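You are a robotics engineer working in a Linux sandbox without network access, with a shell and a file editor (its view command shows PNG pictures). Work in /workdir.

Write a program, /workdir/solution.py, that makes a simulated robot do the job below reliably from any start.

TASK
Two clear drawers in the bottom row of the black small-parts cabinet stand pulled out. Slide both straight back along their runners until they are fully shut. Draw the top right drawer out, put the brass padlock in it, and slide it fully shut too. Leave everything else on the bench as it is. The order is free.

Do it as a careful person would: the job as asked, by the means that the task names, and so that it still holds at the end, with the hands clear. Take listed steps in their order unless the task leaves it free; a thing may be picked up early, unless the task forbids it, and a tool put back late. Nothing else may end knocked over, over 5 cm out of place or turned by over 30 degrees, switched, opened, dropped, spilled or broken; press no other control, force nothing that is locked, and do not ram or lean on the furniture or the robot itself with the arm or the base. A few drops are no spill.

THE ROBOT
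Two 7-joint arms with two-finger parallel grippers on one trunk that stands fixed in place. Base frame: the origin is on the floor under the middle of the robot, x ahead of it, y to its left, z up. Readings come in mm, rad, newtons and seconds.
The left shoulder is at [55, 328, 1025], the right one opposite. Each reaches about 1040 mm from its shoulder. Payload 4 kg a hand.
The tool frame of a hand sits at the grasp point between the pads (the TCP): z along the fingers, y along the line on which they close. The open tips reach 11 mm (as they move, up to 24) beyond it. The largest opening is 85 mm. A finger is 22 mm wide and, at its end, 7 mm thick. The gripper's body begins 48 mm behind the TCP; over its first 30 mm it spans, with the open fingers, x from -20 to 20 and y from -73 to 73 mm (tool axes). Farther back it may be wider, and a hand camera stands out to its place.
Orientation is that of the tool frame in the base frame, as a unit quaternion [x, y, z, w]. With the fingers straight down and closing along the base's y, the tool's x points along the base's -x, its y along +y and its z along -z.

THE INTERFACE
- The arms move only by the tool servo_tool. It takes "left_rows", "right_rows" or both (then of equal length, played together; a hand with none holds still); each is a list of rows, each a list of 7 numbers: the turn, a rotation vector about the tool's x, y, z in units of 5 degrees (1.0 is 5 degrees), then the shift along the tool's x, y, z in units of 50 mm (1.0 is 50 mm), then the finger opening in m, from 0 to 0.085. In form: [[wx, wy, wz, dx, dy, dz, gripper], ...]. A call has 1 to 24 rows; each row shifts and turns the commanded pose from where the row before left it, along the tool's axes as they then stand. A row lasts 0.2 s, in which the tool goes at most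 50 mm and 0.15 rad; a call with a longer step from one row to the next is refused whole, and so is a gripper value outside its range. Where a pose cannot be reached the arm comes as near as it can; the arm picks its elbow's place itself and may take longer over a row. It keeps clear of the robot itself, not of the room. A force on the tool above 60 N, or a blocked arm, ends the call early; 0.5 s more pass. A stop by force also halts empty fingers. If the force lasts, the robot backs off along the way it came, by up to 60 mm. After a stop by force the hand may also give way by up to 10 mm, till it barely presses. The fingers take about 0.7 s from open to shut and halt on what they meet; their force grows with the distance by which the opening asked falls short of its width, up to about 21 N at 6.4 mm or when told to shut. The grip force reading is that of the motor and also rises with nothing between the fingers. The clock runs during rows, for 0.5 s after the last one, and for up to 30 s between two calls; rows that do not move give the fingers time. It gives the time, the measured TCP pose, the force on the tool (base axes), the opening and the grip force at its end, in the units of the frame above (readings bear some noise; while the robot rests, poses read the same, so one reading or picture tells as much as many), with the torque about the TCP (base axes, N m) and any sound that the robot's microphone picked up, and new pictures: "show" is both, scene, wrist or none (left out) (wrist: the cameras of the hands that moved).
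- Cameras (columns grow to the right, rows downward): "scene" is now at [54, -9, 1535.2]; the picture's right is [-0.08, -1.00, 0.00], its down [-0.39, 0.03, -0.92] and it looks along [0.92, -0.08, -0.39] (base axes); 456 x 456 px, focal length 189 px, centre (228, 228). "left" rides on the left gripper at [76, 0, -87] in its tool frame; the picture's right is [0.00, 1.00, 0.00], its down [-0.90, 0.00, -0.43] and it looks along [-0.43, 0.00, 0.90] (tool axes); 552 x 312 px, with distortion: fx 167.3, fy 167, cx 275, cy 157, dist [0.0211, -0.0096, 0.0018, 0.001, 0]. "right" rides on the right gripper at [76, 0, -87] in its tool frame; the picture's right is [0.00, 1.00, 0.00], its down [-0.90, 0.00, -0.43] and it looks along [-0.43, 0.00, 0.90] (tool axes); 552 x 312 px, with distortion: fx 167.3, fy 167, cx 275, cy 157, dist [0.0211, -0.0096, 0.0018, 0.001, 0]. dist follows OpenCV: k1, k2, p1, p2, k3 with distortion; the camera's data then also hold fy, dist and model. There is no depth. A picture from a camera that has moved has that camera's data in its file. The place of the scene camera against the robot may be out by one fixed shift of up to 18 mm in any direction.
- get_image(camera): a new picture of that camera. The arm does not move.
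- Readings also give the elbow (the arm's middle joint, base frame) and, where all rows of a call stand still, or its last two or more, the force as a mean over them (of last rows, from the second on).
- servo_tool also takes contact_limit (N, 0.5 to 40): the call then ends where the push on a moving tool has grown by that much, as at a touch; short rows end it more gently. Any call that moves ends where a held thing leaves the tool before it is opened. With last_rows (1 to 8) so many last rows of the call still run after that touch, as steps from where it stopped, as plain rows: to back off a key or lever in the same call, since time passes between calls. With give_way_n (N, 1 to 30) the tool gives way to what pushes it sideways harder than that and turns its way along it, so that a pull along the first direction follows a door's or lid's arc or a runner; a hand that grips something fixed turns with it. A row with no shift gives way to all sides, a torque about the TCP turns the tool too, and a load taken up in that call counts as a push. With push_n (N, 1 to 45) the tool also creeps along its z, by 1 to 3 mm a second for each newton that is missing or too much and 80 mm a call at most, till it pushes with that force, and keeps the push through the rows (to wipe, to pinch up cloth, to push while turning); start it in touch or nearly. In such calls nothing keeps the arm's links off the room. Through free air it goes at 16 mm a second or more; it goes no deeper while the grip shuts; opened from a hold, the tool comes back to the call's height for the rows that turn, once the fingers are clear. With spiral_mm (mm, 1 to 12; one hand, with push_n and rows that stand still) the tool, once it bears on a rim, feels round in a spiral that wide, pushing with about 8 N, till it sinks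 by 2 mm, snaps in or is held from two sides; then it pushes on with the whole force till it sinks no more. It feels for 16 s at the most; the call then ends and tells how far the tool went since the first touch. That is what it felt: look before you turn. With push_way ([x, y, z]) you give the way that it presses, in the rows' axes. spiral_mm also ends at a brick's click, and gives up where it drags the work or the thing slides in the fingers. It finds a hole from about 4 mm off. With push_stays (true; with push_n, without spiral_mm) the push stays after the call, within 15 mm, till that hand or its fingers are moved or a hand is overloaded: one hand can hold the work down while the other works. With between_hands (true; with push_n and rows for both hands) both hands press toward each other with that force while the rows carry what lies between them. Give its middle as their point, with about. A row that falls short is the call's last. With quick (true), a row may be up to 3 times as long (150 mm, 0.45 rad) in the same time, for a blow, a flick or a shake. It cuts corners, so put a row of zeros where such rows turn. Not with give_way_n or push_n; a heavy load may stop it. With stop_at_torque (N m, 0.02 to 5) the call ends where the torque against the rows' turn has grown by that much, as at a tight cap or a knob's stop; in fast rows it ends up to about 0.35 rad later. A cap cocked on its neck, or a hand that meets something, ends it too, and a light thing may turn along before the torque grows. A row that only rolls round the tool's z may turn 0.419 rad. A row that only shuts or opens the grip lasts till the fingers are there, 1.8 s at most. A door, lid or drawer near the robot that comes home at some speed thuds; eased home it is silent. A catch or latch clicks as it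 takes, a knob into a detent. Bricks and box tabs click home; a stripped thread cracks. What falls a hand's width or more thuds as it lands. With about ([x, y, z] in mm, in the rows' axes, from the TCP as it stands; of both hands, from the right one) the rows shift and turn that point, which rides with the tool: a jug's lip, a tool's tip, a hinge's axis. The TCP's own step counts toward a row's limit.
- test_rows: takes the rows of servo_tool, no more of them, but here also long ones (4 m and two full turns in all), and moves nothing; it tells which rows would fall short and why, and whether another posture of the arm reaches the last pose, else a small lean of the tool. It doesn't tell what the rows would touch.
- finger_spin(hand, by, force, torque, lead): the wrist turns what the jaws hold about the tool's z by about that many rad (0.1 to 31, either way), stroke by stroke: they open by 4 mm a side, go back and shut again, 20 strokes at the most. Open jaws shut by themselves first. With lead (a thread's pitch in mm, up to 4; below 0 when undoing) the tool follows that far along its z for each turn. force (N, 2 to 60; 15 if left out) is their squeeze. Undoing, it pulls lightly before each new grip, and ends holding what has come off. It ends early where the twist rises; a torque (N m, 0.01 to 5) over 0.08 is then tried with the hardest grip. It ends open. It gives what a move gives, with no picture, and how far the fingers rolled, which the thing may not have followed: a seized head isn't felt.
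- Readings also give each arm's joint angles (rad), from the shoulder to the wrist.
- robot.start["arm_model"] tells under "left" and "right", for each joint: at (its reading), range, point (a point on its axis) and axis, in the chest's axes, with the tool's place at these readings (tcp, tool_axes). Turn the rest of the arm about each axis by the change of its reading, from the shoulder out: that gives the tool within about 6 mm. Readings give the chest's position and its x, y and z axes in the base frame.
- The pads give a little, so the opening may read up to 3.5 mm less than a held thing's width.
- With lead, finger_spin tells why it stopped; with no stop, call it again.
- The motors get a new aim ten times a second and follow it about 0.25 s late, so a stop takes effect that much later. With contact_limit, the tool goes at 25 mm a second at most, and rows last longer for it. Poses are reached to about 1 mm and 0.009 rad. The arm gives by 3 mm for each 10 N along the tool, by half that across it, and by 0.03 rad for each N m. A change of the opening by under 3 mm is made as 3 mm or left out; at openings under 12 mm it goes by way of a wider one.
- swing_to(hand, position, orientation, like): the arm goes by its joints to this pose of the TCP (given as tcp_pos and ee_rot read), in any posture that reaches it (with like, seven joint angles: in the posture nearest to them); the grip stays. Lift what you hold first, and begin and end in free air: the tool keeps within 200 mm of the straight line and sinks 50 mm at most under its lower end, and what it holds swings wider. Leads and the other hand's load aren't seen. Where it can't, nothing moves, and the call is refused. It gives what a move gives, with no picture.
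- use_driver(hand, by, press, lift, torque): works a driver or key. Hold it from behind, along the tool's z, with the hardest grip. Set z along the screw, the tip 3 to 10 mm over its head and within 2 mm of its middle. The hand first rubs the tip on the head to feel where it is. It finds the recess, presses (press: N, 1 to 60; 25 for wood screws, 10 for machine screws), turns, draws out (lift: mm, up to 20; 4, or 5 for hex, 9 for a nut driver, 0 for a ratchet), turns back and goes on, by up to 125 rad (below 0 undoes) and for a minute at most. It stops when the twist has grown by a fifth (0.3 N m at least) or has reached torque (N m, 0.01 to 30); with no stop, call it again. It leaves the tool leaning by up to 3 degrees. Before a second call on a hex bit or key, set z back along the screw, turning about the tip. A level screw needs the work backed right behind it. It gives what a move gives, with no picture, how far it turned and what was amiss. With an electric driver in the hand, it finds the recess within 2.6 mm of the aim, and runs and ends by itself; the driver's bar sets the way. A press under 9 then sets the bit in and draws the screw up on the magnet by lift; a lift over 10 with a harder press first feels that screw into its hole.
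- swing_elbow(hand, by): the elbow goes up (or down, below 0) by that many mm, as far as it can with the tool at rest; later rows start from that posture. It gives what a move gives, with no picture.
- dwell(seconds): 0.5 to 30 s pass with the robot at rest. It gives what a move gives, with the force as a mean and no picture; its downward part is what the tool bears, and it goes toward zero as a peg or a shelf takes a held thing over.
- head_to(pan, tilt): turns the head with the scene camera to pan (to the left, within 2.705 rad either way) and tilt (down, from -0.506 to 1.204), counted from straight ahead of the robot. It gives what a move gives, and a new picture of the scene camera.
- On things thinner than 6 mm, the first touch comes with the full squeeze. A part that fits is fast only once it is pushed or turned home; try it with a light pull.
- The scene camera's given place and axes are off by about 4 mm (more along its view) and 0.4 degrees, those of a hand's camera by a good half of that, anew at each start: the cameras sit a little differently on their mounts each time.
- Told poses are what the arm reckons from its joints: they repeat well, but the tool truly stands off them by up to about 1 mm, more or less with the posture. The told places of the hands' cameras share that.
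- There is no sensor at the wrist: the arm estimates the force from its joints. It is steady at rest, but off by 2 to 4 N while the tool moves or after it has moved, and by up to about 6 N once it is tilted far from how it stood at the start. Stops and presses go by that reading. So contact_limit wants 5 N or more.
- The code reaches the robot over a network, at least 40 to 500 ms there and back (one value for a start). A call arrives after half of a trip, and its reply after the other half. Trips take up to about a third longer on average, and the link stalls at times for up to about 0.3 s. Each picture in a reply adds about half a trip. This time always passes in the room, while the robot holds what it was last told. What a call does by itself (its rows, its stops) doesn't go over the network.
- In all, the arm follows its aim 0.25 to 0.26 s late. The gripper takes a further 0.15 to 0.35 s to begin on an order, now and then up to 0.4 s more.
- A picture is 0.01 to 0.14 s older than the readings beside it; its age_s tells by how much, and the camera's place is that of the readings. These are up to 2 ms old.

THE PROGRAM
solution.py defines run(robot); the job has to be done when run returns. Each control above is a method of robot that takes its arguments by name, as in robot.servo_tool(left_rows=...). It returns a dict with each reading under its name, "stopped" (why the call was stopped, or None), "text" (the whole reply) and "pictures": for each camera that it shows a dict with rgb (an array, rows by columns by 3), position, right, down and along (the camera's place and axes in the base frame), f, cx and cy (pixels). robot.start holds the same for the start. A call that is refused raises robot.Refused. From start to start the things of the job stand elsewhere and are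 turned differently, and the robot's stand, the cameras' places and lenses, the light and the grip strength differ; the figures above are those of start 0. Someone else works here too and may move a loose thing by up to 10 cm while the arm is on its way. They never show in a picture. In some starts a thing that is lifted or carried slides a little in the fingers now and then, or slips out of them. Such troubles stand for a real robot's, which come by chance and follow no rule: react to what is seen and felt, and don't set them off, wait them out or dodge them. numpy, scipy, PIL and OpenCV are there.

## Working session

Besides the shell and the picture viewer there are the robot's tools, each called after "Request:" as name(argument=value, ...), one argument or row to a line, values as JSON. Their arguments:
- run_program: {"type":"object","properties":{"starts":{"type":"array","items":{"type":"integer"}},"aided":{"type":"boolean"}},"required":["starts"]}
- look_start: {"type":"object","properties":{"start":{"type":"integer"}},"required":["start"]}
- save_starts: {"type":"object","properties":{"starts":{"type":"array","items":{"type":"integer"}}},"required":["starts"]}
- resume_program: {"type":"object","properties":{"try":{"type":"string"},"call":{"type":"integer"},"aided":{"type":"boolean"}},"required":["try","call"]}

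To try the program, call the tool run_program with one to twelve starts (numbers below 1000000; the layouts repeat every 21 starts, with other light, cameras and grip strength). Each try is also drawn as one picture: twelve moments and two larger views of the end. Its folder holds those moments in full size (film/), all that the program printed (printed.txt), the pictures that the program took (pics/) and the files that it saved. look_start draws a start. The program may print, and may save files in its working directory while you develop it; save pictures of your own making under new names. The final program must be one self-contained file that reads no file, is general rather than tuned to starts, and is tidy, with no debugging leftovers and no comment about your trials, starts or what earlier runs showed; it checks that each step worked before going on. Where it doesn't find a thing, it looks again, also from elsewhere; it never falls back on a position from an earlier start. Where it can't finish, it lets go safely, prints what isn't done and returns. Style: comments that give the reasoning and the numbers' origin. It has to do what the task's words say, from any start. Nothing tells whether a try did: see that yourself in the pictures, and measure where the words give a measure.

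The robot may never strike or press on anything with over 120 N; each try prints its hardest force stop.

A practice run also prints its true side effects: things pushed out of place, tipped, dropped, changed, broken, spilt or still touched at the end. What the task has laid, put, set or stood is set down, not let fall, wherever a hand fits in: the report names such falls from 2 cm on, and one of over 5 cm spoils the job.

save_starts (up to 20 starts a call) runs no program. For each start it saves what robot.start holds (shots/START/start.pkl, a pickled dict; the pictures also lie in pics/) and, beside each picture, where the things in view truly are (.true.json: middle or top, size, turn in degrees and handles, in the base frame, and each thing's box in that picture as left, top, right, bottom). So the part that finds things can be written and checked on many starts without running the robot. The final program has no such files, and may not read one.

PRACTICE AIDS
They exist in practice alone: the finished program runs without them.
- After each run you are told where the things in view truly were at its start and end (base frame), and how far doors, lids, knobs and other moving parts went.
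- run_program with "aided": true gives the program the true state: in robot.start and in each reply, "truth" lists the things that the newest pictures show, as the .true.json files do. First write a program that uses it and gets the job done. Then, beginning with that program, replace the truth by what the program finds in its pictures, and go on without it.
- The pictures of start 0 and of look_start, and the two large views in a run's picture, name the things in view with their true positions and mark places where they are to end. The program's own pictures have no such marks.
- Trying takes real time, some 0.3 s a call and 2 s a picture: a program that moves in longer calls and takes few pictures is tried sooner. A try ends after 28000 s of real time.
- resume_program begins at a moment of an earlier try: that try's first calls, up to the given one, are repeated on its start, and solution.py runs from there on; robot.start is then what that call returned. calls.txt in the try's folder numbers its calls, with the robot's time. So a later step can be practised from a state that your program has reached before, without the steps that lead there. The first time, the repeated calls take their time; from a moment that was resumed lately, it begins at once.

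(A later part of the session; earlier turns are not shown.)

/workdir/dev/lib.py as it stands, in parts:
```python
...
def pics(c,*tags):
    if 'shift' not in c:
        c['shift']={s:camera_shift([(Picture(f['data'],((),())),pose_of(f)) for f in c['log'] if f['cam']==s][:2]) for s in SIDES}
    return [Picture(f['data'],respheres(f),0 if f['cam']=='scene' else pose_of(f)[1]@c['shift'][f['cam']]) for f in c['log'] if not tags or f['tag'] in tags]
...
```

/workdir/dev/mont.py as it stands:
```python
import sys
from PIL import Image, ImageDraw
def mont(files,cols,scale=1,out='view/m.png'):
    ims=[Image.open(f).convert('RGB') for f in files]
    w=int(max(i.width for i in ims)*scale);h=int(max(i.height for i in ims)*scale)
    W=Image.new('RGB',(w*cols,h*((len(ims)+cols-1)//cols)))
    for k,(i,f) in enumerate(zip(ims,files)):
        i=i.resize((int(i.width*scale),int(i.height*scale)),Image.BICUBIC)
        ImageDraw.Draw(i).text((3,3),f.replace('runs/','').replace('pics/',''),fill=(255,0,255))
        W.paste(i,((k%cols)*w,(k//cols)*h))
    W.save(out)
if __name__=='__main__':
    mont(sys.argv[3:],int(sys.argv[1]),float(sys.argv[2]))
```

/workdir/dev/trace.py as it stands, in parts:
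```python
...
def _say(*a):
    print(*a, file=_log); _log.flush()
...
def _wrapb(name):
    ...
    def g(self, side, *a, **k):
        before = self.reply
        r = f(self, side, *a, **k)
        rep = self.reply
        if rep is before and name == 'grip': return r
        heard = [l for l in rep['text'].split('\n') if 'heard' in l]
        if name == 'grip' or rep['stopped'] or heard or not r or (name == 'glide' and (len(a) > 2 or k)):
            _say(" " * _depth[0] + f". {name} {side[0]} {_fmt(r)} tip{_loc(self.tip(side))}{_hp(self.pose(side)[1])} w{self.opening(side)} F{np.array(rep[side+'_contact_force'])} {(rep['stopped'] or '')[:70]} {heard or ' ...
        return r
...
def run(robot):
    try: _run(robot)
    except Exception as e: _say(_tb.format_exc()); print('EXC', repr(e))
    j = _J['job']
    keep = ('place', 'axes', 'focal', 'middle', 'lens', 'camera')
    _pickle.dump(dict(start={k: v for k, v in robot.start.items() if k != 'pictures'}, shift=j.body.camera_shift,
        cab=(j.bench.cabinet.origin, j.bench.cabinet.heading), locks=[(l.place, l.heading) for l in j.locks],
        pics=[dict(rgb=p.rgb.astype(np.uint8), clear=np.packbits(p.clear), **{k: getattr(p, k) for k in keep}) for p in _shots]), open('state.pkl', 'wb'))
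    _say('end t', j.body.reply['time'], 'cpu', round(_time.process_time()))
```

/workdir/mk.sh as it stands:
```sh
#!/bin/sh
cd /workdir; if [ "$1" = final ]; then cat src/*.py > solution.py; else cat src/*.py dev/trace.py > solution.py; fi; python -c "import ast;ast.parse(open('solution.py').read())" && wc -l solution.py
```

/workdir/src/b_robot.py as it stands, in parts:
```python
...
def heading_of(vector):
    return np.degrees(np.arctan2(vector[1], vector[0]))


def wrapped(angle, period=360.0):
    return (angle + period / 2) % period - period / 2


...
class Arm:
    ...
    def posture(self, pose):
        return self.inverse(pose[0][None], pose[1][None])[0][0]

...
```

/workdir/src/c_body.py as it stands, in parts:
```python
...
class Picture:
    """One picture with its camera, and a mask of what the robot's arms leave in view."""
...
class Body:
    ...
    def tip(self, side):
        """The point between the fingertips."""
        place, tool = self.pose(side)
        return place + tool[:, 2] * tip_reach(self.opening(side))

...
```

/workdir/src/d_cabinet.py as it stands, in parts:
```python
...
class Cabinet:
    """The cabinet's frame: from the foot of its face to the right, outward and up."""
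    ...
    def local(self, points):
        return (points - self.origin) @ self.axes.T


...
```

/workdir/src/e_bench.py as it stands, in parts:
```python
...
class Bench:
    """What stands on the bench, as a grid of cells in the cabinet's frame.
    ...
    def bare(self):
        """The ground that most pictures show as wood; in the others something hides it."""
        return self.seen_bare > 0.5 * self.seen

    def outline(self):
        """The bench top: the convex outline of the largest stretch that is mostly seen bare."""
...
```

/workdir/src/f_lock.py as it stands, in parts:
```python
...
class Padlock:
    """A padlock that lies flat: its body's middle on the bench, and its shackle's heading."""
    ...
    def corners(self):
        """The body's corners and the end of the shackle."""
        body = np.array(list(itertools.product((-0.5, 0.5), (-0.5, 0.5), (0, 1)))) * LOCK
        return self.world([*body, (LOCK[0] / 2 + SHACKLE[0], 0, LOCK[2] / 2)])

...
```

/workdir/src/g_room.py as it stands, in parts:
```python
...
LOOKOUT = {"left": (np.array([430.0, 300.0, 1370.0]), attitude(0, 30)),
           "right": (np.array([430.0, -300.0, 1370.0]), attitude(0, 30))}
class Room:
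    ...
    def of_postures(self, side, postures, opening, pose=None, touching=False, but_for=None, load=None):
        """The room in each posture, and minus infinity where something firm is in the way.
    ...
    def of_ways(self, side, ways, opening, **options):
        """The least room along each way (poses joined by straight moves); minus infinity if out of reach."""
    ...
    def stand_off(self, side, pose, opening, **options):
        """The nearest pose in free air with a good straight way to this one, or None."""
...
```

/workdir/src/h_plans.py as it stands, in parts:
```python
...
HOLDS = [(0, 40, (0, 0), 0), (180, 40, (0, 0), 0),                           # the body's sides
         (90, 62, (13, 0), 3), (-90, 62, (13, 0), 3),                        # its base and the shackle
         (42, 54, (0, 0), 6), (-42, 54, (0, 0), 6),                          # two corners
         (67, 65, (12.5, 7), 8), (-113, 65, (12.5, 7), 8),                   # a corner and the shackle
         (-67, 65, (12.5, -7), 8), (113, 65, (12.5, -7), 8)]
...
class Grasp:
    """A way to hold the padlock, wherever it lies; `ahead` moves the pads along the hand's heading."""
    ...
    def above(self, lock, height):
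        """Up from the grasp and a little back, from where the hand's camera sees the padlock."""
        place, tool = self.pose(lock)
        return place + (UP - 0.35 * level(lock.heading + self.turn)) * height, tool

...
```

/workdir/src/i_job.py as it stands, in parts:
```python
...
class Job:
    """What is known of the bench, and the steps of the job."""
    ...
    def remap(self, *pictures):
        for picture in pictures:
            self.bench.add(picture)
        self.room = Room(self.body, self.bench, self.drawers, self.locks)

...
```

Request:
run_program(
  starts=[42,43,44,45,46,47],
)

```text
start 42: the program ran to its end; ended at 279 s after 89 calls; force stops 0; side effects: none; picture: runs/014_start42/film.png
truly, at the start (base frame, mm): bottom left fixings cabinet drawer middle [900.0, -101.0, 909.0], slid to 100.0 (shut 0.0, open 125.0); bottom second fixings cabinet drawer middle [832.0, -169.0, 909.0], slid to 100.0 (shut 0.0, open 125.0); top right fixings cabinet drawer middle [765.0, -377.0, 1128.0], slid to 0.0 (shut 0.0, open 125.0); padlock middle [870.0, 272.0, 887.0], turned 134.0 degrees; top right fixings cabinet drawer inside top [767.0, -378.0, 1111.0], turned -135.0 degrees; torch middle [458.0, -62.0, 902.0], turned -130.0 degrees; second right fixings cabinet drawer middle [765.0, -377.0, 1055.0], slid to 0.0 (shut 0.0, open 125.0); third right fixings cabinet drawer middle [765.0, -377.0, 982.0], slid to 0.0 (shut 0.0, open 125.0); safety goggles middle [629.0, -34.0, 917.0], turned -115.0 degrees
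truly, at the end (base frame, mm): bottom left fixings cabinet drawer middle [971.0, -171.0, 909.0], slid to -0.0 (shut 0.0, open 125.0); bottom second fixings cabinet drawer middle [903.0, -240.0, 909.0], slid to -0.0 (shut 0.0, open 125.0); top right fixings cabinet drawer middle [765.0, -377.0, 1128.0], slid to -0.0 (shut 0.0, open 125.0); padlock middle [752.0, -360.0, 1118.0], turned 48.0 degrees; top right fixings cabinet drawer inside top [767.0, -378.0, 1111.0], turned -135.0 degrees
truly, parts that move: bottom left fixings cabinet drawer slides from 0 (shut) to 125 (open) mm: 100 at the start, -0 to 100 on the way, -0 at the end; bottom second fixings cabinet drawer slides from 0 (shut) to 125 (open) mm: 100 at the start, -0 to 100 on the way, -0 at the end; top right fixings cabinet drawer slides from 0 (shut) to 125 (open) mm: 0 at the start, 0 to 124.8 on the way, -0 at the end; second right fixings cabinet drawer slides from 0 (shut) to 125 (open) mm: 0 at the start, 0 to 0 on the way, 0 at the end; third right fixings cabinet drawer slides from 0 (shut) to 125 (open) mm: 0 at the start, 0 to 0 on the way, 0 at the end; second third fixings cabinet drawer slides from 0 (shut) to 125 (open) mm: 0 at the start, 0 to 0 on the way, 0 at the end; top third fixings cabinet drawer slides from 0 (shut) to 125 (open) mm: 0 at the start, 0 to 0 on the way, 0 at the end; third third fixings cabinet drawer slides from 0 (shut) to 125 (open) mm: 0 at the start, 0 to 0 on the way, 0 at the end

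start 43: the program ran to its end; ended at 292 s after 90 calls; force stops 0; side effects: none; picture: runs/014_start43/film.png
truly, at the start (base frame, mm): bottom left fixings cabinet drawer middle [908.0, -35.0, 909.0], slid to 100.0 (shut 0.0, open 125.0); bottom second fixings cabinet drawer middle [908.0, -132.0, 909.0], slid to 100.0 (shut 0.0, open 125.0); top right fixings cabinet drawer middle [1008.0, -326.0, 1128.0], slid to 0.0 (shut 0.0, open 125.0); padlock middle [654.0, 254.0, 887.0], turned 38.0 degrees; top right fixings cabinet drawer inside top [1010.0, -326.0, 1111.0], turned -90.0 degrees; torch middle [568.0, -320.0, 902.0], turned -85.0 degrees; seventeen millimetre socket middle [598.0, 380.0, 902.0], turned 60.0 degrees; thirteen millimetre socket middle [598.0, 420.0, 902.0], turned 30.0 degrees; pencil middle [564.0, 200.0, 884.0], turned -75.0 degrees; eight millimetre socket middle [598.0, 460.0, 902.0], turned 0.0 degrees; safety goggles middle [669.0, -179.0, 917.0], turned -70.0 degrees
truly, at the end (base frame, mm): bottom left fixings cabinet drawer middle [1008.0, -34.0, 909.0], slid to -0.0 (shut 0.0, open 125.0); bottom second fixings cabinet drawer middle [1008.0, -132.0, 909.0], slid to -0.0 (shut 0.0, open 125.0); top right fixings cabinet drawer middle [1008.0, -326.0, 1128.0], slid to -0.0 (shut 0.0, open 125.0); padlock middle [987.0, -322.0, 1118.0], turned 96.0 degrees; top right fixings cabinet drawer inside top [1010.0, -326.0, 1111.0], turned -90.0 degrees
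truly, parts that move: bottom left fixings cabinet drawer slides from 0 (shut) to 125 (open) mm: 100 at the start, -0 to 100 on the way, -0 at the end; bottom second fixings cabinet drawer slides from 0 (shut) to 125 (open) mm: 100 at the start, -0 to 100 on the way, -0 at the end; top right fixings cabinet drawer slides from 0 (shut) to 125 (open) mm: 0 at the start, 0 to 124.8 on the way, -0 at the end; second third fixings cabinet drawer slides from 0 (shut) to 125 (open) mm: 0 at the start, 0 to 0 on the way, 0 at the end; top third fixings cabinet drawer slides from 0 (shut) to 125 (open) mm: 0 at the start, 0 to 0 on the way, 0 at the end; second second fixings cabinet drawer slides from 0 (shut) to 125 (open) mm: 0 at the start, 0 to 0 on the way, 0 at the end; top second fixings cabinet drawer slides from 0 (shut) to 125 (open) mm: 0 at the start, 0 to 0 on the way, 0 at the end; third third fixings cabinet drawer slides from 0 (shut) to 125 (open) mm: 0 at the start, 0 to 0 on the way, 0 at the end

start 44: the program ran to its end; ended at 176 s after 58 calls; force stops 0; side effects: none; picture: runs/014_start44/film.png
truly, at the start (base frame, mm): bottom left fixings cabinet drawer middle [830.0, -454.0, 909.0], slid to 100.0 (shut 0.0, open 125.0); bottom second fixings cabinet drawer middle [761.0, -523.0, 909.0], slid to 100.0 (shut 0.0, open 125.0); top right fixings cabinet drawer middle [695.0, -731.0, 1128.0], slid to 0.0 (shut 0.0, open 125.0); padlock middle [948.0, -88.0, 887.0], turned -159.0 degrees; torch middle [388.0, -416.0, 902.0], turned -130.0 degrees; safety goggles middle [559.0, -388.0, 917.0], turned -115.0 degrees
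truly, at the end (base frame, mm): bottom left fixings cabinet drawer middle [900.0, -525.0, 909.0], slid to -0.0 (shut 0.0, open 125.0); bottom second fixings cabinet drawer middle [832.0, -594.0, 909.0], slid to -0.0 (shut 0.0, open 125.0); top right fixings cabinet drawer middle [606.0, -642.0, 1128.0], slid to 124.8 (shut 0.0, open 125.0); padlock middle [695.0, -110.0, 887.0], turned -148.0 degrees; top right fixings cabinet drawer inside top [608.0, -644.0, 1111.0], turned -135.0 degrees; pencil middle [805.0, -40.0, 884.0], turned -120.0 degrees; mug middle [791.0, -224.0, 927.0], turned -105.0 degrees; seventeen millimetre socket middle [904.0, 58.0, 902.0], turned 15.0 degrees; safety goggles middle [559.0, -388.0, 917.0], turned -115.0 degrees; tape measure middle [954.0, -217.0, 913.0], turned -85.0 degrees; right side bench drawer middle [697.0, -305.0, 741.0], slid to 0.0 (shut 0.0, open 385.0); thirteen millimetre socket middle [932.0, 86.0, 902.0], turned -15.0 degrees; eight millimetre socket middle [960.0, 115.0, 902.0], turned -45.0 degrees; spring clamp middle [1078.0, -38.0, 892.0], turned -145.0 degrees; torch middle [388.0, -416.0, 902.0], turned -130.0 degrees
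truly, parts that move: bottom left fixings cabinet drawer slides from 0 (shut) to 125 (open) mm: 100 at the start, -0 to 100 on the way, -0 at the end; bottom second fixings cabinet drawer slides from 0 (shut) to 125 (open) mm: 100 at the start, -0 to 100 on the way, -0 at the end; top right fixings cabinet drawer slides from 0 (shut) to 125 (open) mm: 0 at the start, 0 to 124.8 on the way, 124.8 at the end; second third fixings cabinet drawer slides from 0 (shut) to 125 (open) mm: 0 at the start, 0 to 0 on the way, 0 at the end; top third fixings cabinet drawer slides from 0 (shut) to 125 (open) mm: 0 at the start, 0 to 0 on the way, 0 at the end; second second fixings cabinet drawer slides from 0 (shut) to 125 (open) mm: 0 at the start, 0 to 0 on the way, 0 at the end; top second fixings cabinet drawer slides from 0 (shut) to 125 (open) mm: 0 at the start, 0 to 0 on the way, 0 at the end; third third fixings cabinet drawer slides from 0 (shut) to 125 (open) mm: 0 at the start, 0 to 0 on the way, 0 at the end
EXC Stuck('the left arm finds no way back')

start 45: the program ran to its end; ended at 299 s after 91 calls; force stops 0; side effects: none; picture: runs/014_start45/film.png
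truly, at the start (base frame, mm): bottom left fixings cabinet drawer middle [830.0, -101.0, 909.0], slid to 100.0 (shut 0.0, open 125.0); bottom second fixings cabinet drawer middle [761.0, -169.0, 909.0], slid to 100.0 (shut 0.0, open 125.0); top right fixings cabinet drawer middle [695.0, -377.0, 1128.0], slid to 0.0 (shut 0.0, open 125.0); padlock middle [957.0, 319.0, 887.0], turned -151.0 degrees; top right fixings cabinet drawer inside top [696.0, -378.0, 1111.0], turned -135.0 degrees; second right fixings cabinet drawer middle [695.0, -377.0, 1055.0], slid to 0.0 (shut 0.0, open 125.0); torch middle [388.0, -62.0, 902.0], turned -130.0 degrees; third right fixings cabinet drawer middle [695.0, -377.0, 982.0], slid to 0.0 (shut 0.0, open 125.0); top third fixings cabinet drawer middle [763.0, -309.0, 1128.0], slid to 0.0 (shut 0.0, open 125.0); bottom right fixings cabinet drawer middle [695.0, -377.0, 909.0], slid to 0.0 (shut 0.0, open 125.0); second third fixings cabinet drawer middle [763.0, -309.0, 1055.0], slid to 0.0 (shut 0.0, open 125.0); safety goggles middle [559.0, -34.0, 917.0], turned -115.0 degrees; third third fixings cabinet drawer middle [763.0, -309.0, 982.0], slid to 0.0 (shut 0.0, open 125.0); folding rule middle [801.0, -278.0, 1197.0], turned -137.0 degrees; bottom third fixings cabinet drawer middle [763.0, -309.0, 909.0], slid to 0.0 (shut 0.0, open 125.0)
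truly, at the end (base frame, mm): bottom left fixings cabinet drawer middle [900.0, -171.0, 909.0], slid to -0.0 (shut 0.0, open 125.0); bottom second fixings cabinet drawer middle [832.0, -240.0, 909.0], slid to -0.0 (shut 0.0, open 125.0); top right fixings cabinet drawer middle [695.0, -377.0, 1128.0], slid to -0.0 (shut 0.0, open 125.0); padlock middle [669.0, -356.0, 1118.0], turned 47.0 degrees; folding rule middle [801.0, -278.0, 1197.0], turned -137.0 degrees; top third fixings cabinet drawer middle [763.0, -309.0, 1128.0], slid to 0.0 (shut 0.0, open 125.0); second right fixings cabinet drawer middle [695.0, -377.0, 1055.0], slid to 0.0 (shut 0.0, open 125.0)
truly, parts that move: bottom left fixings cabinet drawer slides from 0 (shut) to 125 (open) mm: 100 at the start, -0 to 100 on the way, -0 at the end; bottom second fixings cabinet drawer slides from 0 (shut) to 125 (open) mm: 100 at the start, -0 to 100 on the way, -0 at the end; top right fixings cabinet drawer slides from 0 (shut) to 125 (open) mm: 0 at the start, 0 to 124.8 on the way, -0 at the end; second right fixings cabinet drawer slides from 0 (shut) to 125 (open) mm: 0 at the start, 0 to 0 on the way, 0 at the end; third right fixings cabinet drawer slides from 0 (shut) to 125 (open) mm: 0 at the start, 0 to 0 on the way, 0 at the end; top third fixings cabinet drawer slides from 0 (shut) to 125 (open) mm: 0 at the start, 0 to 0 on the way, 0 at the end; bottom right fixings cabinet drawer slides from 0 (shut) to 125 (open) mm: 0 at the start, 0 to 0 on the way, 0 at the end; second third fixings cabinet drawer slides from 0 (shut) to 125 (open) mm: 0 at the start, 0 to 0 on the way, 0 at the end

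start 46: the program ran to its end; ended at 332 s after 104 calls; force stops 0; side effects: none; picture: runs/014_start46/film.png
truly, at the start (base frame, mm): bottom left fixings cabinet drawer middle [830.0, -30.0, 909.0], slid to 100.0 (shut 0.0, open 125.0); bottom second fixings cabinet drawer middle [761.0, -99.0, 909.0], slid to 100.0 (shut 0.0, open 125.0); top right fixings cabinet drawer middle [695.0, -306.0, 1128.0], slid to 0.0 (shut 0.0, open 125.0); second right fixings cabinet drawer middle [695.0, -306.0, 1055.0], slid to 0.0 (shut 0.0, open 125.0); third right fixings cabinet drawer middle [695.0, -306.0, 982.0], slid to 0.0 (shut 0.0, open 125.0); safety goggles middle [559.0, 36.0, 917.0], turned -115.0 degrees; bottom right fixings cabinet drawer middle [695.0, -306.0, 909.0], slid to 0.0 (shut 0.0, open 125.0); top third fixings cabinet drawer middle [763.0, -238.0, 1128.0], slid to 0.0 (shut 0.0, open 125.0); torch middle [388.0, 8.0, 902.0], turned -130.0 degrees; second third fixings cabinet drawer middle [763.0, -238.0, 1055.0], slid to 0.0 (shut 0.0, open 125.0); mug middle [710.0, 225.0, 927.0], turned -105.0 degrees; third third fixings cabinet drawer middle [763.0, -238.0, 982.0], slid to 0.0 (shut 0.0, open 125.0); pencil middle [723.0, 408.0, 884.0], turned -120.0 degrees
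truly, at the end (base frame, mm): bottom left fixings cabinet drawer middle [900.0, -101.0, 909.0], slid to -0.0 (shut 0.0, open 125.0); bottom second fixings cabinet drawer middle [832.0, -169.0, 909.0], slid to -0.0 (shut 0.0, open 125.0); top right fixings cabinet drawer middle [695.0, -306.0, 1128.0], slid to -0.0 (shut 0.0, open 125.0); padlock middle [685.0, -298.0, 1118.0], turned -131.0 degrees; top right fixings cabinet drawer inside top [696.0, -308.0, 1111.0], turned -135.0 degrees; second right fixings cabinet drawer middle [695.0, -306.0, 1055.0], slid to 0.0 (shut 0.0, open 125.0); top third fixings cabinet drawer middle [763.0, -238.0, 1128.0], slid to 0.0 (shut 0.0, open 125.0); folding rule middle [801.0, -207.0, 1197.0], turned -137.0 degrees
truly, parts that move: bottom left fixings cabinet drawer slides from 0 (shut) to 125 (open) mm: 100 at the start, -0 to 100 on the way, -0 at the end; bottom second fixings cabinet drawer slides from 0 (shut) to 125 (open) mm: 100 at the start, -0 to 100 on the way, -0 at the end; top right fixings cabinet drawer slides from 0 (shut) to 125 (open) mm: 0 at the start, 0 to 124.8 on the way, -0 at the end; second right fixings cabinet drawer slides from 0 (shut) to 125 (open) mm: 0 at the start, 0 to 0 on the way, 0 at the end; third right fixings cabinet drawer slides from 0 (shut) to 125 (open) mm: 0 at the start, 0 to 0 on the way, 0 at the end; bottom right fixings cabinet drawer slides from 0 (shut) to 125 (open) mm: 0 at the start, 0 to 0 on the way, 0 at the end; top third fixings cabinet drawer slides from 0 (shut) to 125 (open) mm: 0 at the start, 0 to 0 on the way, 0 at the end; second third fixings cabinet drawer slides from 0 (shut) to 125 (open) mm: 0 at the start, 0 to 0 on the way, 0 at the end

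start 47: the program ran to its end; ended at 174 s after 54 calls; force stops 0; side effects: none; picture: runs/014_start47/film.png
truly, at the start (base frame, mm): bottom left fixings cabinet drawer middle [908.0, -135.0, 909.0], slid to 100.0 (shut 0.0, open 125.0); bottom second fixings cabinet drawer middle [908.0, -232.0, 909.0], slid to 100.0 (shut 0.0, open 125.0); top right fixings cabinet drawer middle [1008.0, -426.0, 1128.0], slid to 0.0 (shut 0.0, open 125.0); padlock middle [638.0, 92.0, 887.0], turned 90.0 degrees; torch middle [568.0, -420.0, 902.0], turned -85.0 degrees; thirteen millimetre socket middle [598.0, 320.0, 902.0], turned 30.0 degrees; eight millimetre socket middle [598.0, 360.0, 902.0], turned 0.0 degrees; seventeen millimetre socket middle [598.0, 280.0, 902.0], turned 60.0 degrees; safety goggles middle [669.0, -279.0, 917.0], turned -70.0 degrees; pencil middle [535.0, 100.0, 884.0], turned -75.0 degrees; spring clamp middle [726.0, 295.0, 892.0], turned -100.0 degrees; wooden mallet middle [695.0, 620.0, 910.0], turned -88.0 degrees
truly, at the end (base frame, mm): top right fixings cabinet drawer middle [883.0, -426.0, 1128.0], slid to 124.8 (shut 0.0, open 125.0); padlock middle [612.0, 98.0, 887.0], turned 156.0 degrees; top right fixings cabinet drawer inside top [885.0, -426.0, 1111.0], turned -90.0 degrees; pencil middle [535.0, 100.0, 884.0], turned -75.0 degrees; mug middle [655.0, -40.0, 927.0], turned -60.0 degrees; tape measure middle [765.0, 80.0, 913.0], turned -40.0 degrees; seventeen millimetre socket middle [598.0, 280.0, 902.0], turned 60.0 degrees; thirteen millimetre socket middle [598.0, 320.0, 902.0], turned 30.0 degrees; spring clamp middle [726.0, 295.0, 892.0], turned -100.0 degrees; eight millimetre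 socket middle [598.0, 360.0, 902.0], turned 0.0 degrees; right side bench drawer middle [708.0, -122.0, 741.0], slid to 0.0 (shut 0.0, open 385.0); safety goggles middle [669.0, -279.0, 917.0], turned -70.0 degrees; glue bottle middle [1018.0, 270.0, 967.0], turned -90.0 degrees; right tool box catch middle [778.0, 508.0, 1000.0], turned to 0.0 degrees (shut 0.0, open 80.0)
truly, parts that move: bottom left fixings cabinet drawer slides from 0 (shut) to 125 (open) mm: 100 at the start, -0 to 100 on the way, -0 at the end; bottom second fixings cabinet drawer slides from 0 (shut) to 125 (open) mm: 100 at the start, -0 to 100 on the way, -0 at the end; top right fixings cabinet drawer slides from 0 (shut) to 125 (open) mm: 0 at the start, 0 to 124.8 on the way, 124.8 at the end; top second fixings cabinet drawer slides from 0 (shut) to 125 (open) mm: 0 at the start, 0 to 0 on the way, 0 at the end; top third fixings cabinet drawer slides from 0 (shut) to 125 (open) mm: 0 at the start, 0 to 0 on the way, 0 at the end; second second fixings cabinet drawer slides from 0 (shut) to 125 (open) mm: 0 at the start, 0 to 0 on the way, 0 at the end; second third fixings cabinet drawer slides from 0 (shut) to 125 (open) mm: 0 at the start, 0 to 0 on the way, 0 at the end; top left fixings cabinet drawer slides from 0 (shut) to 125 (open) mm: 0 at the start, 0 to 0 on the way, 0 at the end
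EXC Stuck('carry')
```

```bash
cd /workdir && for s in 44 47; do echo "== $s"; sed -n '/^stow/,$p' runs/014_start$s/trace.txt | grep -v '^  File\|^    [a-z^]' | cut -c1-230; done
```

```text
== 44
stow t=141.6
 . grip l 78.40 tip[-485.1  239.7  104.7]h18p37 w78.4 F[-0.7  0.5  1.4]   t=153.7
 pick left G(turn42,p37,w54) t=154.5
  . glide l False tip[-495.7  208.9    8.5]h17p37 w78.4 F[-1.4  1.1  1.9] stopped in row 15 (left hand): the force on the tool changed by as muc  t=160.4
  . glide l True tip[-495.5  209.3   14.8]h17p37 w78.4 F[-1.3  1.5 -0.6]   t=161.1
  . grip l 53.50 tip[-497.1  204.1   10.1]h17p37 w53.5 F[-1.1  1.4 -0.4]   t=163.4
 -> pick True
 lay_down left G(turn42,p37,w54) [[-488.4  228.2   48. ]h18p37,[-486.7  233.2   63. ]h18p37,[-290.6  388.4   63. ]h27p37,[-293.   383.7   48. ]h27p37] L([-300.  370.],300) t=164.6
  set_down left 78 t=167.9
   . glide l False tip[-300.3  368.4   10.3]h27p37 w53.5 F[-0.6  0.7  1.6] stopped in row 9 (left hand): the force on the tool changed by as much  t=170.4
   . grip l 78.10 tip[-297.9  373.2   14.4]h27p37 w78.1 F[-0.3  0.9  1.3]   t=171.7
Traceback (most recent call last):
<run_path>.Stuck: the left arm finds no way back

end t 175.6 cpu 42
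== 47
stow t=148.4
 . grip r 64.00 tip[-367.9  310.2  150.4]h0p65 w64.0 F[-0.1 -0.8 -0.8]   t=160.0
 pick right G(turn180.0,p65,w40) t=161.2
  . glide r False tip[-373.   279.6    4.2]h1p65 w64.0 F[-0.1  0.  -0.8] stopped in row 15 (right hand): the force on the tool changed by as mu  t=167.9
  . glide r True tip[-372.8  279.5   10.3]h1p65 w64.0 F[ 0.7 -0.3 -2.3]   t=168.9
  . grip r 39.90 tip[-372.8  277.5    5.6]h1p65 w39.9 F[ 0.6 -0.1 -1.3]   t=171.1
 -> pick True
 lay_in_drawer right G(turn180.0,p65,w40) [[-368.1  295.3   52.2]h0p65,[-368.   318.   117.2]h0p65,[-368.   318.   197.2]h0p65,[ 10.5  99.8 200. ]h0p40,[ 10.5  99.8 363.6]h0p40,[145.5  79.8 363.6]h0p40] [[145.5  79.8 363.6]h0p40,[
  . glide r False tip[-368.6  307.7  108.9]h1p65 w29.0 F[-1.1  0.3 -2.9] stopped in row 5 (right hand): the held thing left the tool; the comma  t=174.1
Traceback (most recent call last):
<run_path>.Stuck: carry

end t 174.1 cpu 42
```

```bash
cd /workdir && python - <<'EOF'
s=open('dev/trace.py').read()
s=s.replace("shift=j.body.camera_shift,","shift=j.body.camera_shift, reply={k: v for k, v in j.body.reply.items() if k != 'pictures'}, drawers=j.drawers, filled=np.packbits(j.bench.filled), seen=j.bench.seen, seen_bare=j.bench.seen_bare,")
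s=s.replace("except Exception as e: _say(_tb.format_exc()); print('EXC', repr(e))","except Exception as e: _say('EXC', repr(e), [(f.name, f.lineno) for f in _tb.extract_tb(e.__traceback__)]); print('EXC', repr(e))")
s=s.replace("[:70]} {heard","[18:62]} {heard")
open('dev/trace.py','w').write(s)
EOF
cat > dev/replay.py <<'EOF'
import glob,pickle,time,sys
SRC=''.join(open(f).read() for f in sorted(glob.glob('/workdir/src/*.py')))
exec(compile(SRC,'SRC','exec'))
np.set_printoptions(precision=1,suppress=True,linewidth=170)
def grid(ims,cols,path='view/m.png',scale=1):
    ims=[np.clip(i,0,255).astype(np.uint8) for i in ims]; ims=[np.dstack([i]*3) if i.ndim==2 else i for i in ims]
    h=max(i.shape[0] for i in ims);w=max(i.shape[1] for i in ims)
    W=np.zeros((h*((len(ims)+cols-1)//cols),w*cols,3),np.uint8)
    for k,i in enumerate(ims): W[k//cols*h:k//cols*h+i.shape[0],k%cols*w:k%cols*w+i.shape[1]]=i
    if scale!=1: W=cv2.resize(W,None,fx=scale,fy=scale,interpolation=cv2.INTER_CUBIC if scale>1 else cv2.INTER_AREA)
    cv2.imwrite('/workdir/'+path,W[:,:,::-1])
def folder(s): return sorted(glob.glob(f'/workdir/runs/*_start{s}'))[-1] if isinstance(s,int) or s.isdigit() else '/workdir/runs/'+s
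def picture_of(d):
    p=Picture(dict(rgb=d['rgb'],position=d['place'],right=d['axes'][0],down=d['axes'][1],along=d['axes'][2],f=d['focal'][0],fy=d['focal'][1],cx=d['middle'][0],cy=d['middle'][1],dist=d['lens']),((),()))
    p.clear=np.unpackbits(d['clear'])[:p.shade.size].reshape(p.shade.shape).astype(bool); p.camera=d['camera']; return p
def load(s):
    S=pickle.load(open(folder(s)+'/state.pkl','rb'))
    class R: start=S['start']
    j=Job(R()); j.bench=Bench(Cabinet(*S['cab'])); j.locks=[Padlock(*l) for l in S['locks']]
    if 'reply' in S:
        j.body.reply=S['reply']; j.drawers=S['drawers']
        j.bench.filled=np.unpackbits(S['filled'])[:j.bench.filled.size].reshape(j.bench.SHAPE).astype(bool); j.bench.seen=S['seen']; j.bench.seen_bare=S['seen_bare']
        j.remap()
    j.S=S; j.pics=lambda:[picture_of(d) for d in S['pics']]
    return j
def hp(R,K): return f"h{wrapped(heading_of(R[:,1])+90-K.heading):.0f}p{np.degrees(np.arctan2(-R[2,2],R[2,0])):.0f}"
def height_map(j,scale=3):
    t=j.room.things; H=(t*np.arange(t.shape[2])).max(2)*5
    im=cv2.applyColorMap(np.clip(H*1.2,0,255).astype(np.uint8),cv2.COLORMAP_JET)[:,:,::-1].copy(); im[H==0]=(np.where(j.bench.bare(),200,90)*j.bench.outline())[H==0][:,None]
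    im=cv2.resize(im.transpose(1,0,2),None,fx=scale,fy=scale,interpolation=cv2.INTER_NEAREST)
    for l in j.locks:
        c=(j.bench.cabinet.local(l.corners())-j.bench.LOW)[:,:2]/5*scale+scale/2
        cv2.polylines(im,[c[[0,2,6,8,4]].astype(np.int32)],True,(255,0,255),1)
    return im
EOF
./mk.sh; grep -n "left the tool" -r runs/014_start47/calls.txt | cut -c1-600; tail -3 runs/014_start47/calls.txt | cut -c1-300
```

```text
1345 solution.py
52 171.1 s servo_tool
53 172.5 s servo_tool
54 174.1 s servo_tool
```

Request:
run_program(
  starts=[44],
)

```text
start 44: the program ran to its end; ended at 254 s after 89 calls; force stops 0; side effects: none; picture: runs/015_start44/film.png
truly, at the start (base frame, mm): bottom left fixings cabinet drawer middle [830.0, -454.0, 909.0], slid to 100.0 (shut 0.0, open 125.0); bottom second fixings cabinet drawer middle [761.0, -523.0, 909.0], slid to 100.0 (shut 0.0, open 125.0); top right fixings cabinet drawer middle [695.0, -731.0, 1128.0], slid to 0.0 (shut 0.0, open 125.0); padlock middle [948.0, -88.0, 887.0], turned -159.0 degrees; torch middle [388.0, -416.0, 902.0], turned -130.0 degrees; safety goggles middle [559.0, -388.0, 917.0], turned -115.0 degrees
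truly, at the end (base frame, mm): bottom left fixings cabinet drawer middle [900.0, -525.0, 909.0], slid to -0.0 (shut 0.0, open 125.0); bottom second fixings cabinet drawer middle [832.0, -594.0, 909.0], slid to -0.0 (shut 0.0, open 125.0); top right fixings cabinet drawer middle [695.0, -731.0, 1128.0], slid to -0.0 (shut 0.0, open 125.0); padlock middle [689.0, -725.0, 1118.0], turned -135.0 degrees; top right fixings cabinet drawer inside top [696.0, -732.0, 1111.0], turned -135.0 degrees
truly, parts that move: bottom left fixings cabinet drawer slides from 0 (shut) to 125 (open) mm: 100 at the start, -0 to 100 on the way, -0 at the end; bottom second fixings cabinet drawer slides from 0 (shut) to 125 (open) mm: 100 at the start, -0 to 100 on the way, -0 at the end; top right fixings cabinet drawer slides from 0 (shut) to 125 (open) mm: 0 at the start, 0 to 124.8 on the way, -0 at the end; second third fixings cabinet drawer slides from 0 (shut) to 125 (open) mm: 0 at the start, 0 to 0 on the way, 0 at the end; top third fixings cabinet drawer slides from 0 (shut) to 125 (open) mm: 0 at the start, 0 to 0 on the way, 0 at the end; second second fixings cabinet drawer slides from 0 (shut) to 125 (open) mm: 0 at the start, 0 to 0 on the way, 0 at the end; top second fixings cabinet drawer slides from 0 (shut) to 125 (open) mm: 0 at the start, 0 to 0 on the way, 0 at the end; third third fixings cabinet drawer slides from 0 (shut) to 125 (open) mm: 0 at the start, 0 to 0 on the way, 0 at the end
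```

```bash
cd /workdir && cat > dev/r1.py <<'EOF'
exec(open('dev/replay.py').read())
j=load('014_start44'); P=j.pics(); j.drawers[3,3]=125
j.remap(*P[2:-1]); K=j.bench.cabinet
g=Grasp(HOLDS[4],37); pose=g.above(j.locks[-1],90); arm=j.body.arms['left']
q=arm.posture(pose); print(np.round(q,2).tolist(), arm.low.tolist(),arm.high.tolist())
print('room',j.room.of_ways('left',[[pose]],78))
so=j.room.stand_off('left',pose,78); print(so and (K.local(so[0]),hp(so[1],K)))
for a in (pose,so):
    q0=arm.posture(a); path=np.linspace(q0,arm.posture(LOOKOUT['left']),25)
    print(np.round(q0,2).tolist()); print(j.room.of_postures('left',path,78))
grid([height_map(j)],1)
EOF
python dev/r1.py; tail -8 runs/014_start44/calls.txt
```

```text
[1.11, 0.68, 0.58, 1.59, 0.31, 0.1, -0.78] [-3.05433, -2.19911, -3.05433, 0.03491, -3.05433, -2.04204, -3.05433] [3.05433, 2.19911, 3.05433, 2.53073, 3.05433, 2.04204, 3.05433]
room [17.2]
(array([-282.7,  404. ,  113. ]), 'h27p12')
[1.11, 0.68, 0.58, 1.59, 0.31, 0.1, -0.78]
[ 17.2  27.8  38.3  48.7  58.9  69.   78.8  88.5  97.9 105.  105.  105.  105.  105.  105.  105.  105.  105.  105.  105.  105.  105.  105.  105.  105. ]
[0.84, 0.76, 0.04, 1.85, -0.62, -0.89, 0.28]
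[ 81.5  87.3  92.8  98.2 102.8 105.  105.  105.  105.  105.  105.  105.  105.  105.  105.  105.  105.  105.  105.  105.  105.  105.  105.  105.  105. ]
51 161.1 s servo_tool
52 163.4 s servo_tool
53 164.6 s servo_tool
54 167.9 s servo_tool
55 170.4 s servo_tool
56 171.7 s servo_tool
57 173.7 s servo_tool
58 175.6 s servo_tool
```

View /workdir/view/m.png

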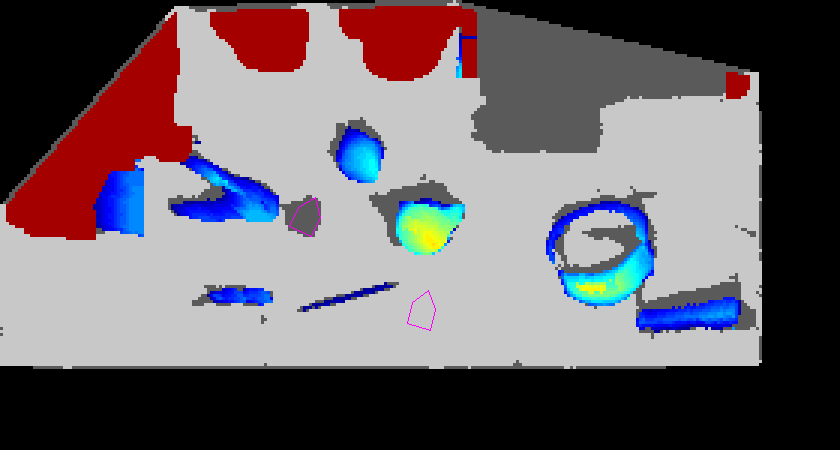

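```bash
cd /workdir && cat > dev/brief.py <<'EOF'
import sys,glob,re
for d in sorted(sum((glob.glob(f'/workdir/runs/{a}*') for a in sys.argv[1:]),[])):
    L=open(d+'/trace.txt').read().split('\n'); out=[]
    for i,l in enumerate(L):
        s=l.strip()
        if s.startswith('* fit_cab') and L[i+1].strip().startswith('* fit_cab') and not L[i+2].strip().startswith('* fit_cab'): out.append('cab'+re.search(r'K\(\[.* (\S+)\s*\],(\S+)\),(\S+)\]',s).expand(r'(z\1,\2,\3)'))
        elif s.startswith('pick '): out.append('pick '+s.split()[1][0]+s.split()[2][1:].replace('turn',''))
        elif s.startswith('-> pick False'): out.append('MISS')
        elif s.startswith('lay_down'): out.append('rest'+re.search(r'L(\(.*\))',s).group(1).replace(' ','').replace('.',' '))
        elif s.startswith('lay_in_drawer'): out.append('drawer')
        elif s.startswith('* find_padlocks'):
            m=re.findall(r'L\(\[\s*(\S+)\s+(\S+)\s*\],(\S+?)\),(\S+?)\]',s); out.append('see('+(f'{float(m[0][0]):.0f},{float(m[0][1]):.0f},{m[0][2]}:{m[0][3]}' if m else '')+')')
        elif s.startswith('shut') : out.append('shut'+s.split()[1])
        elif s.startswith('draw_out'): out.append('pull')
        elif 'left the tool' in s or 'held thing' in s: out.append('SLIP'+re.search(r'tip(\[.*?\])',s).group(1))
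        elif 'WANTED' in s: out.append('SHORT:'+s[:110])
        elif s.startswith('EXC'): out.append(s[:200])
        elif s.startswith('-> is_stowed'): out.append(s[3:])
        elif s.startswith('!'): out.append(s)
        elif s.startswith('.') and ('hand):' in s) and 'force on the tool ch' not in s and 'force on the to' not in s: out.append('STOP:'+s)
        if 'heard' in s:
            h=re.search(r"heard: ([^']*)",s).group(1); out.append('<'+h+'>')
    print(d.split('/')[-1],' '.join(out))
EOF
python dev/brief.py 014 015
```

```text
014_start42 cab(z875.8,-44.6,0.87) see(-402,307,-136:0.83) see(-400,307,-136:0.95) shut[1,0] <click> shut[0,0] <click> pull pick l(90,p55,w62) rest([-160 370 ],220) see(-162,376,-141:0.89) see(-161,377,-139:0.93) pick l(180.0,p95,w40) drawer is_stowed True shut[3,3] <click>
014_start43 cab(z878.3,0.3,0.88) see(-423,271,130:0.69) see(-421,271,129:0.97) shut[1,0] <click> shut[0,0] <click> pull pick l(180,p55,w40) rest([-195 370 ],160) see(-199,376,162:0.86) see(-199,377,162:0.92) pick r(180.0,p95,w40) drawer is_stowed True shut[3,3] <click>
014_start44 cab(z880.,-45.0,0.87) see(-493,214,-71:0.81) see(-493,214,-69:0.92) shut[1,0] <click> shut[0,0] <click> pull pick l(42,p37,w54) rest([-300 370 ],300)
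014_start45 cab(z879.4,-44.8,0.89) see(-536,242,-63:0.78) see(-535,241,-64:0.94) shut[1,0] <click> shut[0,0] <click> pull pick l(90,p30,w62) rest([-405 370 ],220) see(-405,379,-141:0.96) see(-404,379,-141:0.96) pick r(180.0,p30,w40) drawer is_stowed True shut[3,3] <click>
014_start46 cab(z880.3,-44.9,0.87) see(-433,164,-47:0.61) see(-432,162,-46:0.82) shut[1,0] <click> shut[0,0] <click> pull pick l(0,p37,w40) MISS see(-433,163,-47:0.66) see(-432,162,-46:0.82) pick l(0,p30,w40) rest([-300 55 ],0) see(-298,59,-0:0.85) see(-298,59,-0:0.93) pick l(0.0,p30,w40) drawer SHORT:. glide l False tip[146.3  62.7 255.5]h0p60 w40.0 F[ 3.5 -5.9  5.5]   t=286.8 WANTED [[145.5  73.8 275.1]h0p60 SHORT:. glide l False tip[145.9  63.3 341. ]h-0p42 w50.4 F[-0.4 -6.2 -4.7]   t=292.0 WANTED [[145.5  79.3 364.2]h0p4 is_stowed True shut[3,3] <click>
014_start47 cab(z880.4,-0.0,0.87) see(-369,284,179:0.61) see(-368,285,-180:0.95) shut[1,0] <click> shut[0,0] <click> pull pick r(180.0,p65,w40) drawer SLIP[-368.6  307.7  108.9]
015_start44 cab(z877.,-45.0,0.87) see(-492,217,-69:0.78) see(-492,216,-68:0.93) shut[1,0] <click> shut[0,0] <click> pull pick r(80,p45,w62) rest([-300 370 ],300) see(-291,374,-59:0.87) see(-291,374,-58:0.98) pick r(0.0,p30,w40) drawer is_stowed True shut[3,3] <click>
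```

```bash
cd /workdir && sed -n '/^stow/,$p' runs/014_start46/trace.txt | cut -c1-200; python dev/mont.py 2 1.2 $(ls runs/014_start46/pics/*.png | tail -8 | sed -n '1p;4p;7p;8p')
```

```text
stow t=151.9
 . grip l 64.30 tip[-432.8  187.5  153.3]h-1p37 w64.3 F[ 0.3 -2.7 -4.8]   t=166.4
 pick left G(turn0,p37,w40) t=167.8
  . glide l False tip[-433.   157.    17.2]h-3p37 w64.3 F[-0.8 -2.3 -5.1] stopped in row 10 (left hand): the force on the tool changed by as muc  t=174.0
 -> pick False
 . grip l 85.10 tip[-363.2  267.7  196.8]h42p62 w85.1 F[-0.3 -1.  -5.4]   t=184.5
 find_padlock [pic] t=184.5
  * find_padlocks [[L([-432.7  163. ],-47),0.66],[L([-432.7  163.1],-47),0.66],[L([157.5 104.7],-15),0.18],[L([ 62.6 104.7],67),0.09]]
  * find_padlocks [[L([-432.   161.8],-46),0.82],[L([-432.   161.8],-46),0.82],[L([-431.9  161.8],-46),0.82],[L([-432.   161.8],-47),0.82]]
 . grip l 64.30 tip[-432.7  187.1  153.6]h-1p30 w64.3 F[-0.5 -2.9 -3.9]   t=203.2
 pick left G(turn0,p30,w40) t=204.5
  . glide l False tip[-433.7  157.7    7.9]h-4p30 w64.3 F[-0.9 -3.1 -2.1] stopped in row 14 (left hand): the force on the tool changed by as muc  t=211.6
  . glide l True tip[-433.6  157.5   12.1]h-4p30 w64.3 F[-1.4 -2.6 -5.2]   t=212.7
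  . grip l 40.00 tip[-433.1  153.4    9.8]h-4p30 w40.0 F[-1.8 -2.9 -4.6]   t=214.9
 -> pick True
 lay_down left G(turn0,p30,w40) [[-432.4  179.8   47.8]h-1p30,[-432.8  195.5   92.8]h-1p30,[-276.2   78.9   92.8]h45p30,[-287.3   67.7   47.8]h45p30] L([-300.   55.],0) t=216.4
  set_down left 64 t=220.4
   . glide l False tip[-302.2   52.7   10.8]h45p29 w40.0 F[-0.4 -3.5 -3.7] stopped in row 10 (left hand): the force on the tool changed by as muc  t=223.8
   . grip l 64.30 tip[-299.3   55.6   13. ]h45p30 w64.3 F[-1.3 -3.7 -3.7]   t=225.5
 . grip l 85.10 tip[-229.9  165.1  196.2]h30p62 w85.1 F[ 0.8 -3.6 -1.7]   t=242.3
 find_padlock [pic] t=242.3
  * find_padlocks [[L([-297.8   59.4],-0),0.85],[L([-196.1  298.9],158),0.12],[L([-28.7 -15.5],89),0.11],[L([217.6 119. ],43),0.10]]
  * find_padlocks [[L([-298.2   59.1],-0),0.93],[L([192.   94.8],-30),0.20],[L([-125.4  -12.9],89),0.13],[L([-117.9   -2.8],-115),0.11]]
 . grip l 64.30 tip[-278.6   78.9  104. ]h45p30 w64.3 F[ 1.9 -4.2 -2.8]   t=257.9
 pick left G(turn0.0,p30,w40) t=259.0
  . glide l False tip[-299.7   55.8    8.5]h44p30 w64.3 F[-1.3 -2.9 -0.4] stopped in row 14 (left hand): the force on the tool changed by as muc  t=266.1
  . glide l True tip[-299.5   56.    12.3]h44p30 w64.3 F[-1.  -2.1 -2.6]   t=267.3
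  . grip l 40.00 tip[-302.4   53.    10.1]h44p30 w40.0 F[-1.3 -2.2 -2.6]   t=269.5
 -> pick True
 lay_in_drawer left G(turn0.0,p30,w40) [[-283.5   74.    47.8]h45p30,[-277.3   80.2   72.8]h45p30,[-277.3   80.2   72.8]h45p30,[10.5 99.3 80. ]h0p42,[ 10.5  99.3 364.2]h0p42,[145.5  79.3 364.2]h0p42] 
  . glide l False tip[146.3  62.7 255.5]h0p60 w40.0 F[ 3.5 -5.9  5.5]   t=286.8 WANTED [[145.5  73.8 275.1]h0p60,[145.5  73.8 267.1]h0p60]
  . grip l 50.40 tip[146.2  63.8 257.6]h-0p60 w50.4 F[ 0.  -2.1 -1.9]   t=289.2
  . glide l False tip[145.9  63.3 341. ]h-0p42 w50.4 F[-0.4 -6.2 -4.7]   t=292.0 WANTED [[145.5  79.3 364.2]h0p42]
 is_stowed t=294.7
 -> is_stowed True
shut [3,3] t=302.0
 . grip l 0.00 tip[145.3 165.5 313.8]h0p25 w0.0 F[ 0.1 -4.  -4.7]   t=314.7
 . glide l False tip[145.7  11.5 264.5]h-0p25 w0.0 F[-1.5 -2.7 -3.9] stopped in row 18 (left hand): the force on the tool changed by as muc ['heard: click'] t=323.8
 . glide l False tip[145.5  11.5 264.7]h-0p25 w0.0 F[-1.  -2.6 -3. ] stopped in row 4 (left hand): the force on the tool changed by as much  t=325.5
end t 332.1 cpu 66
```

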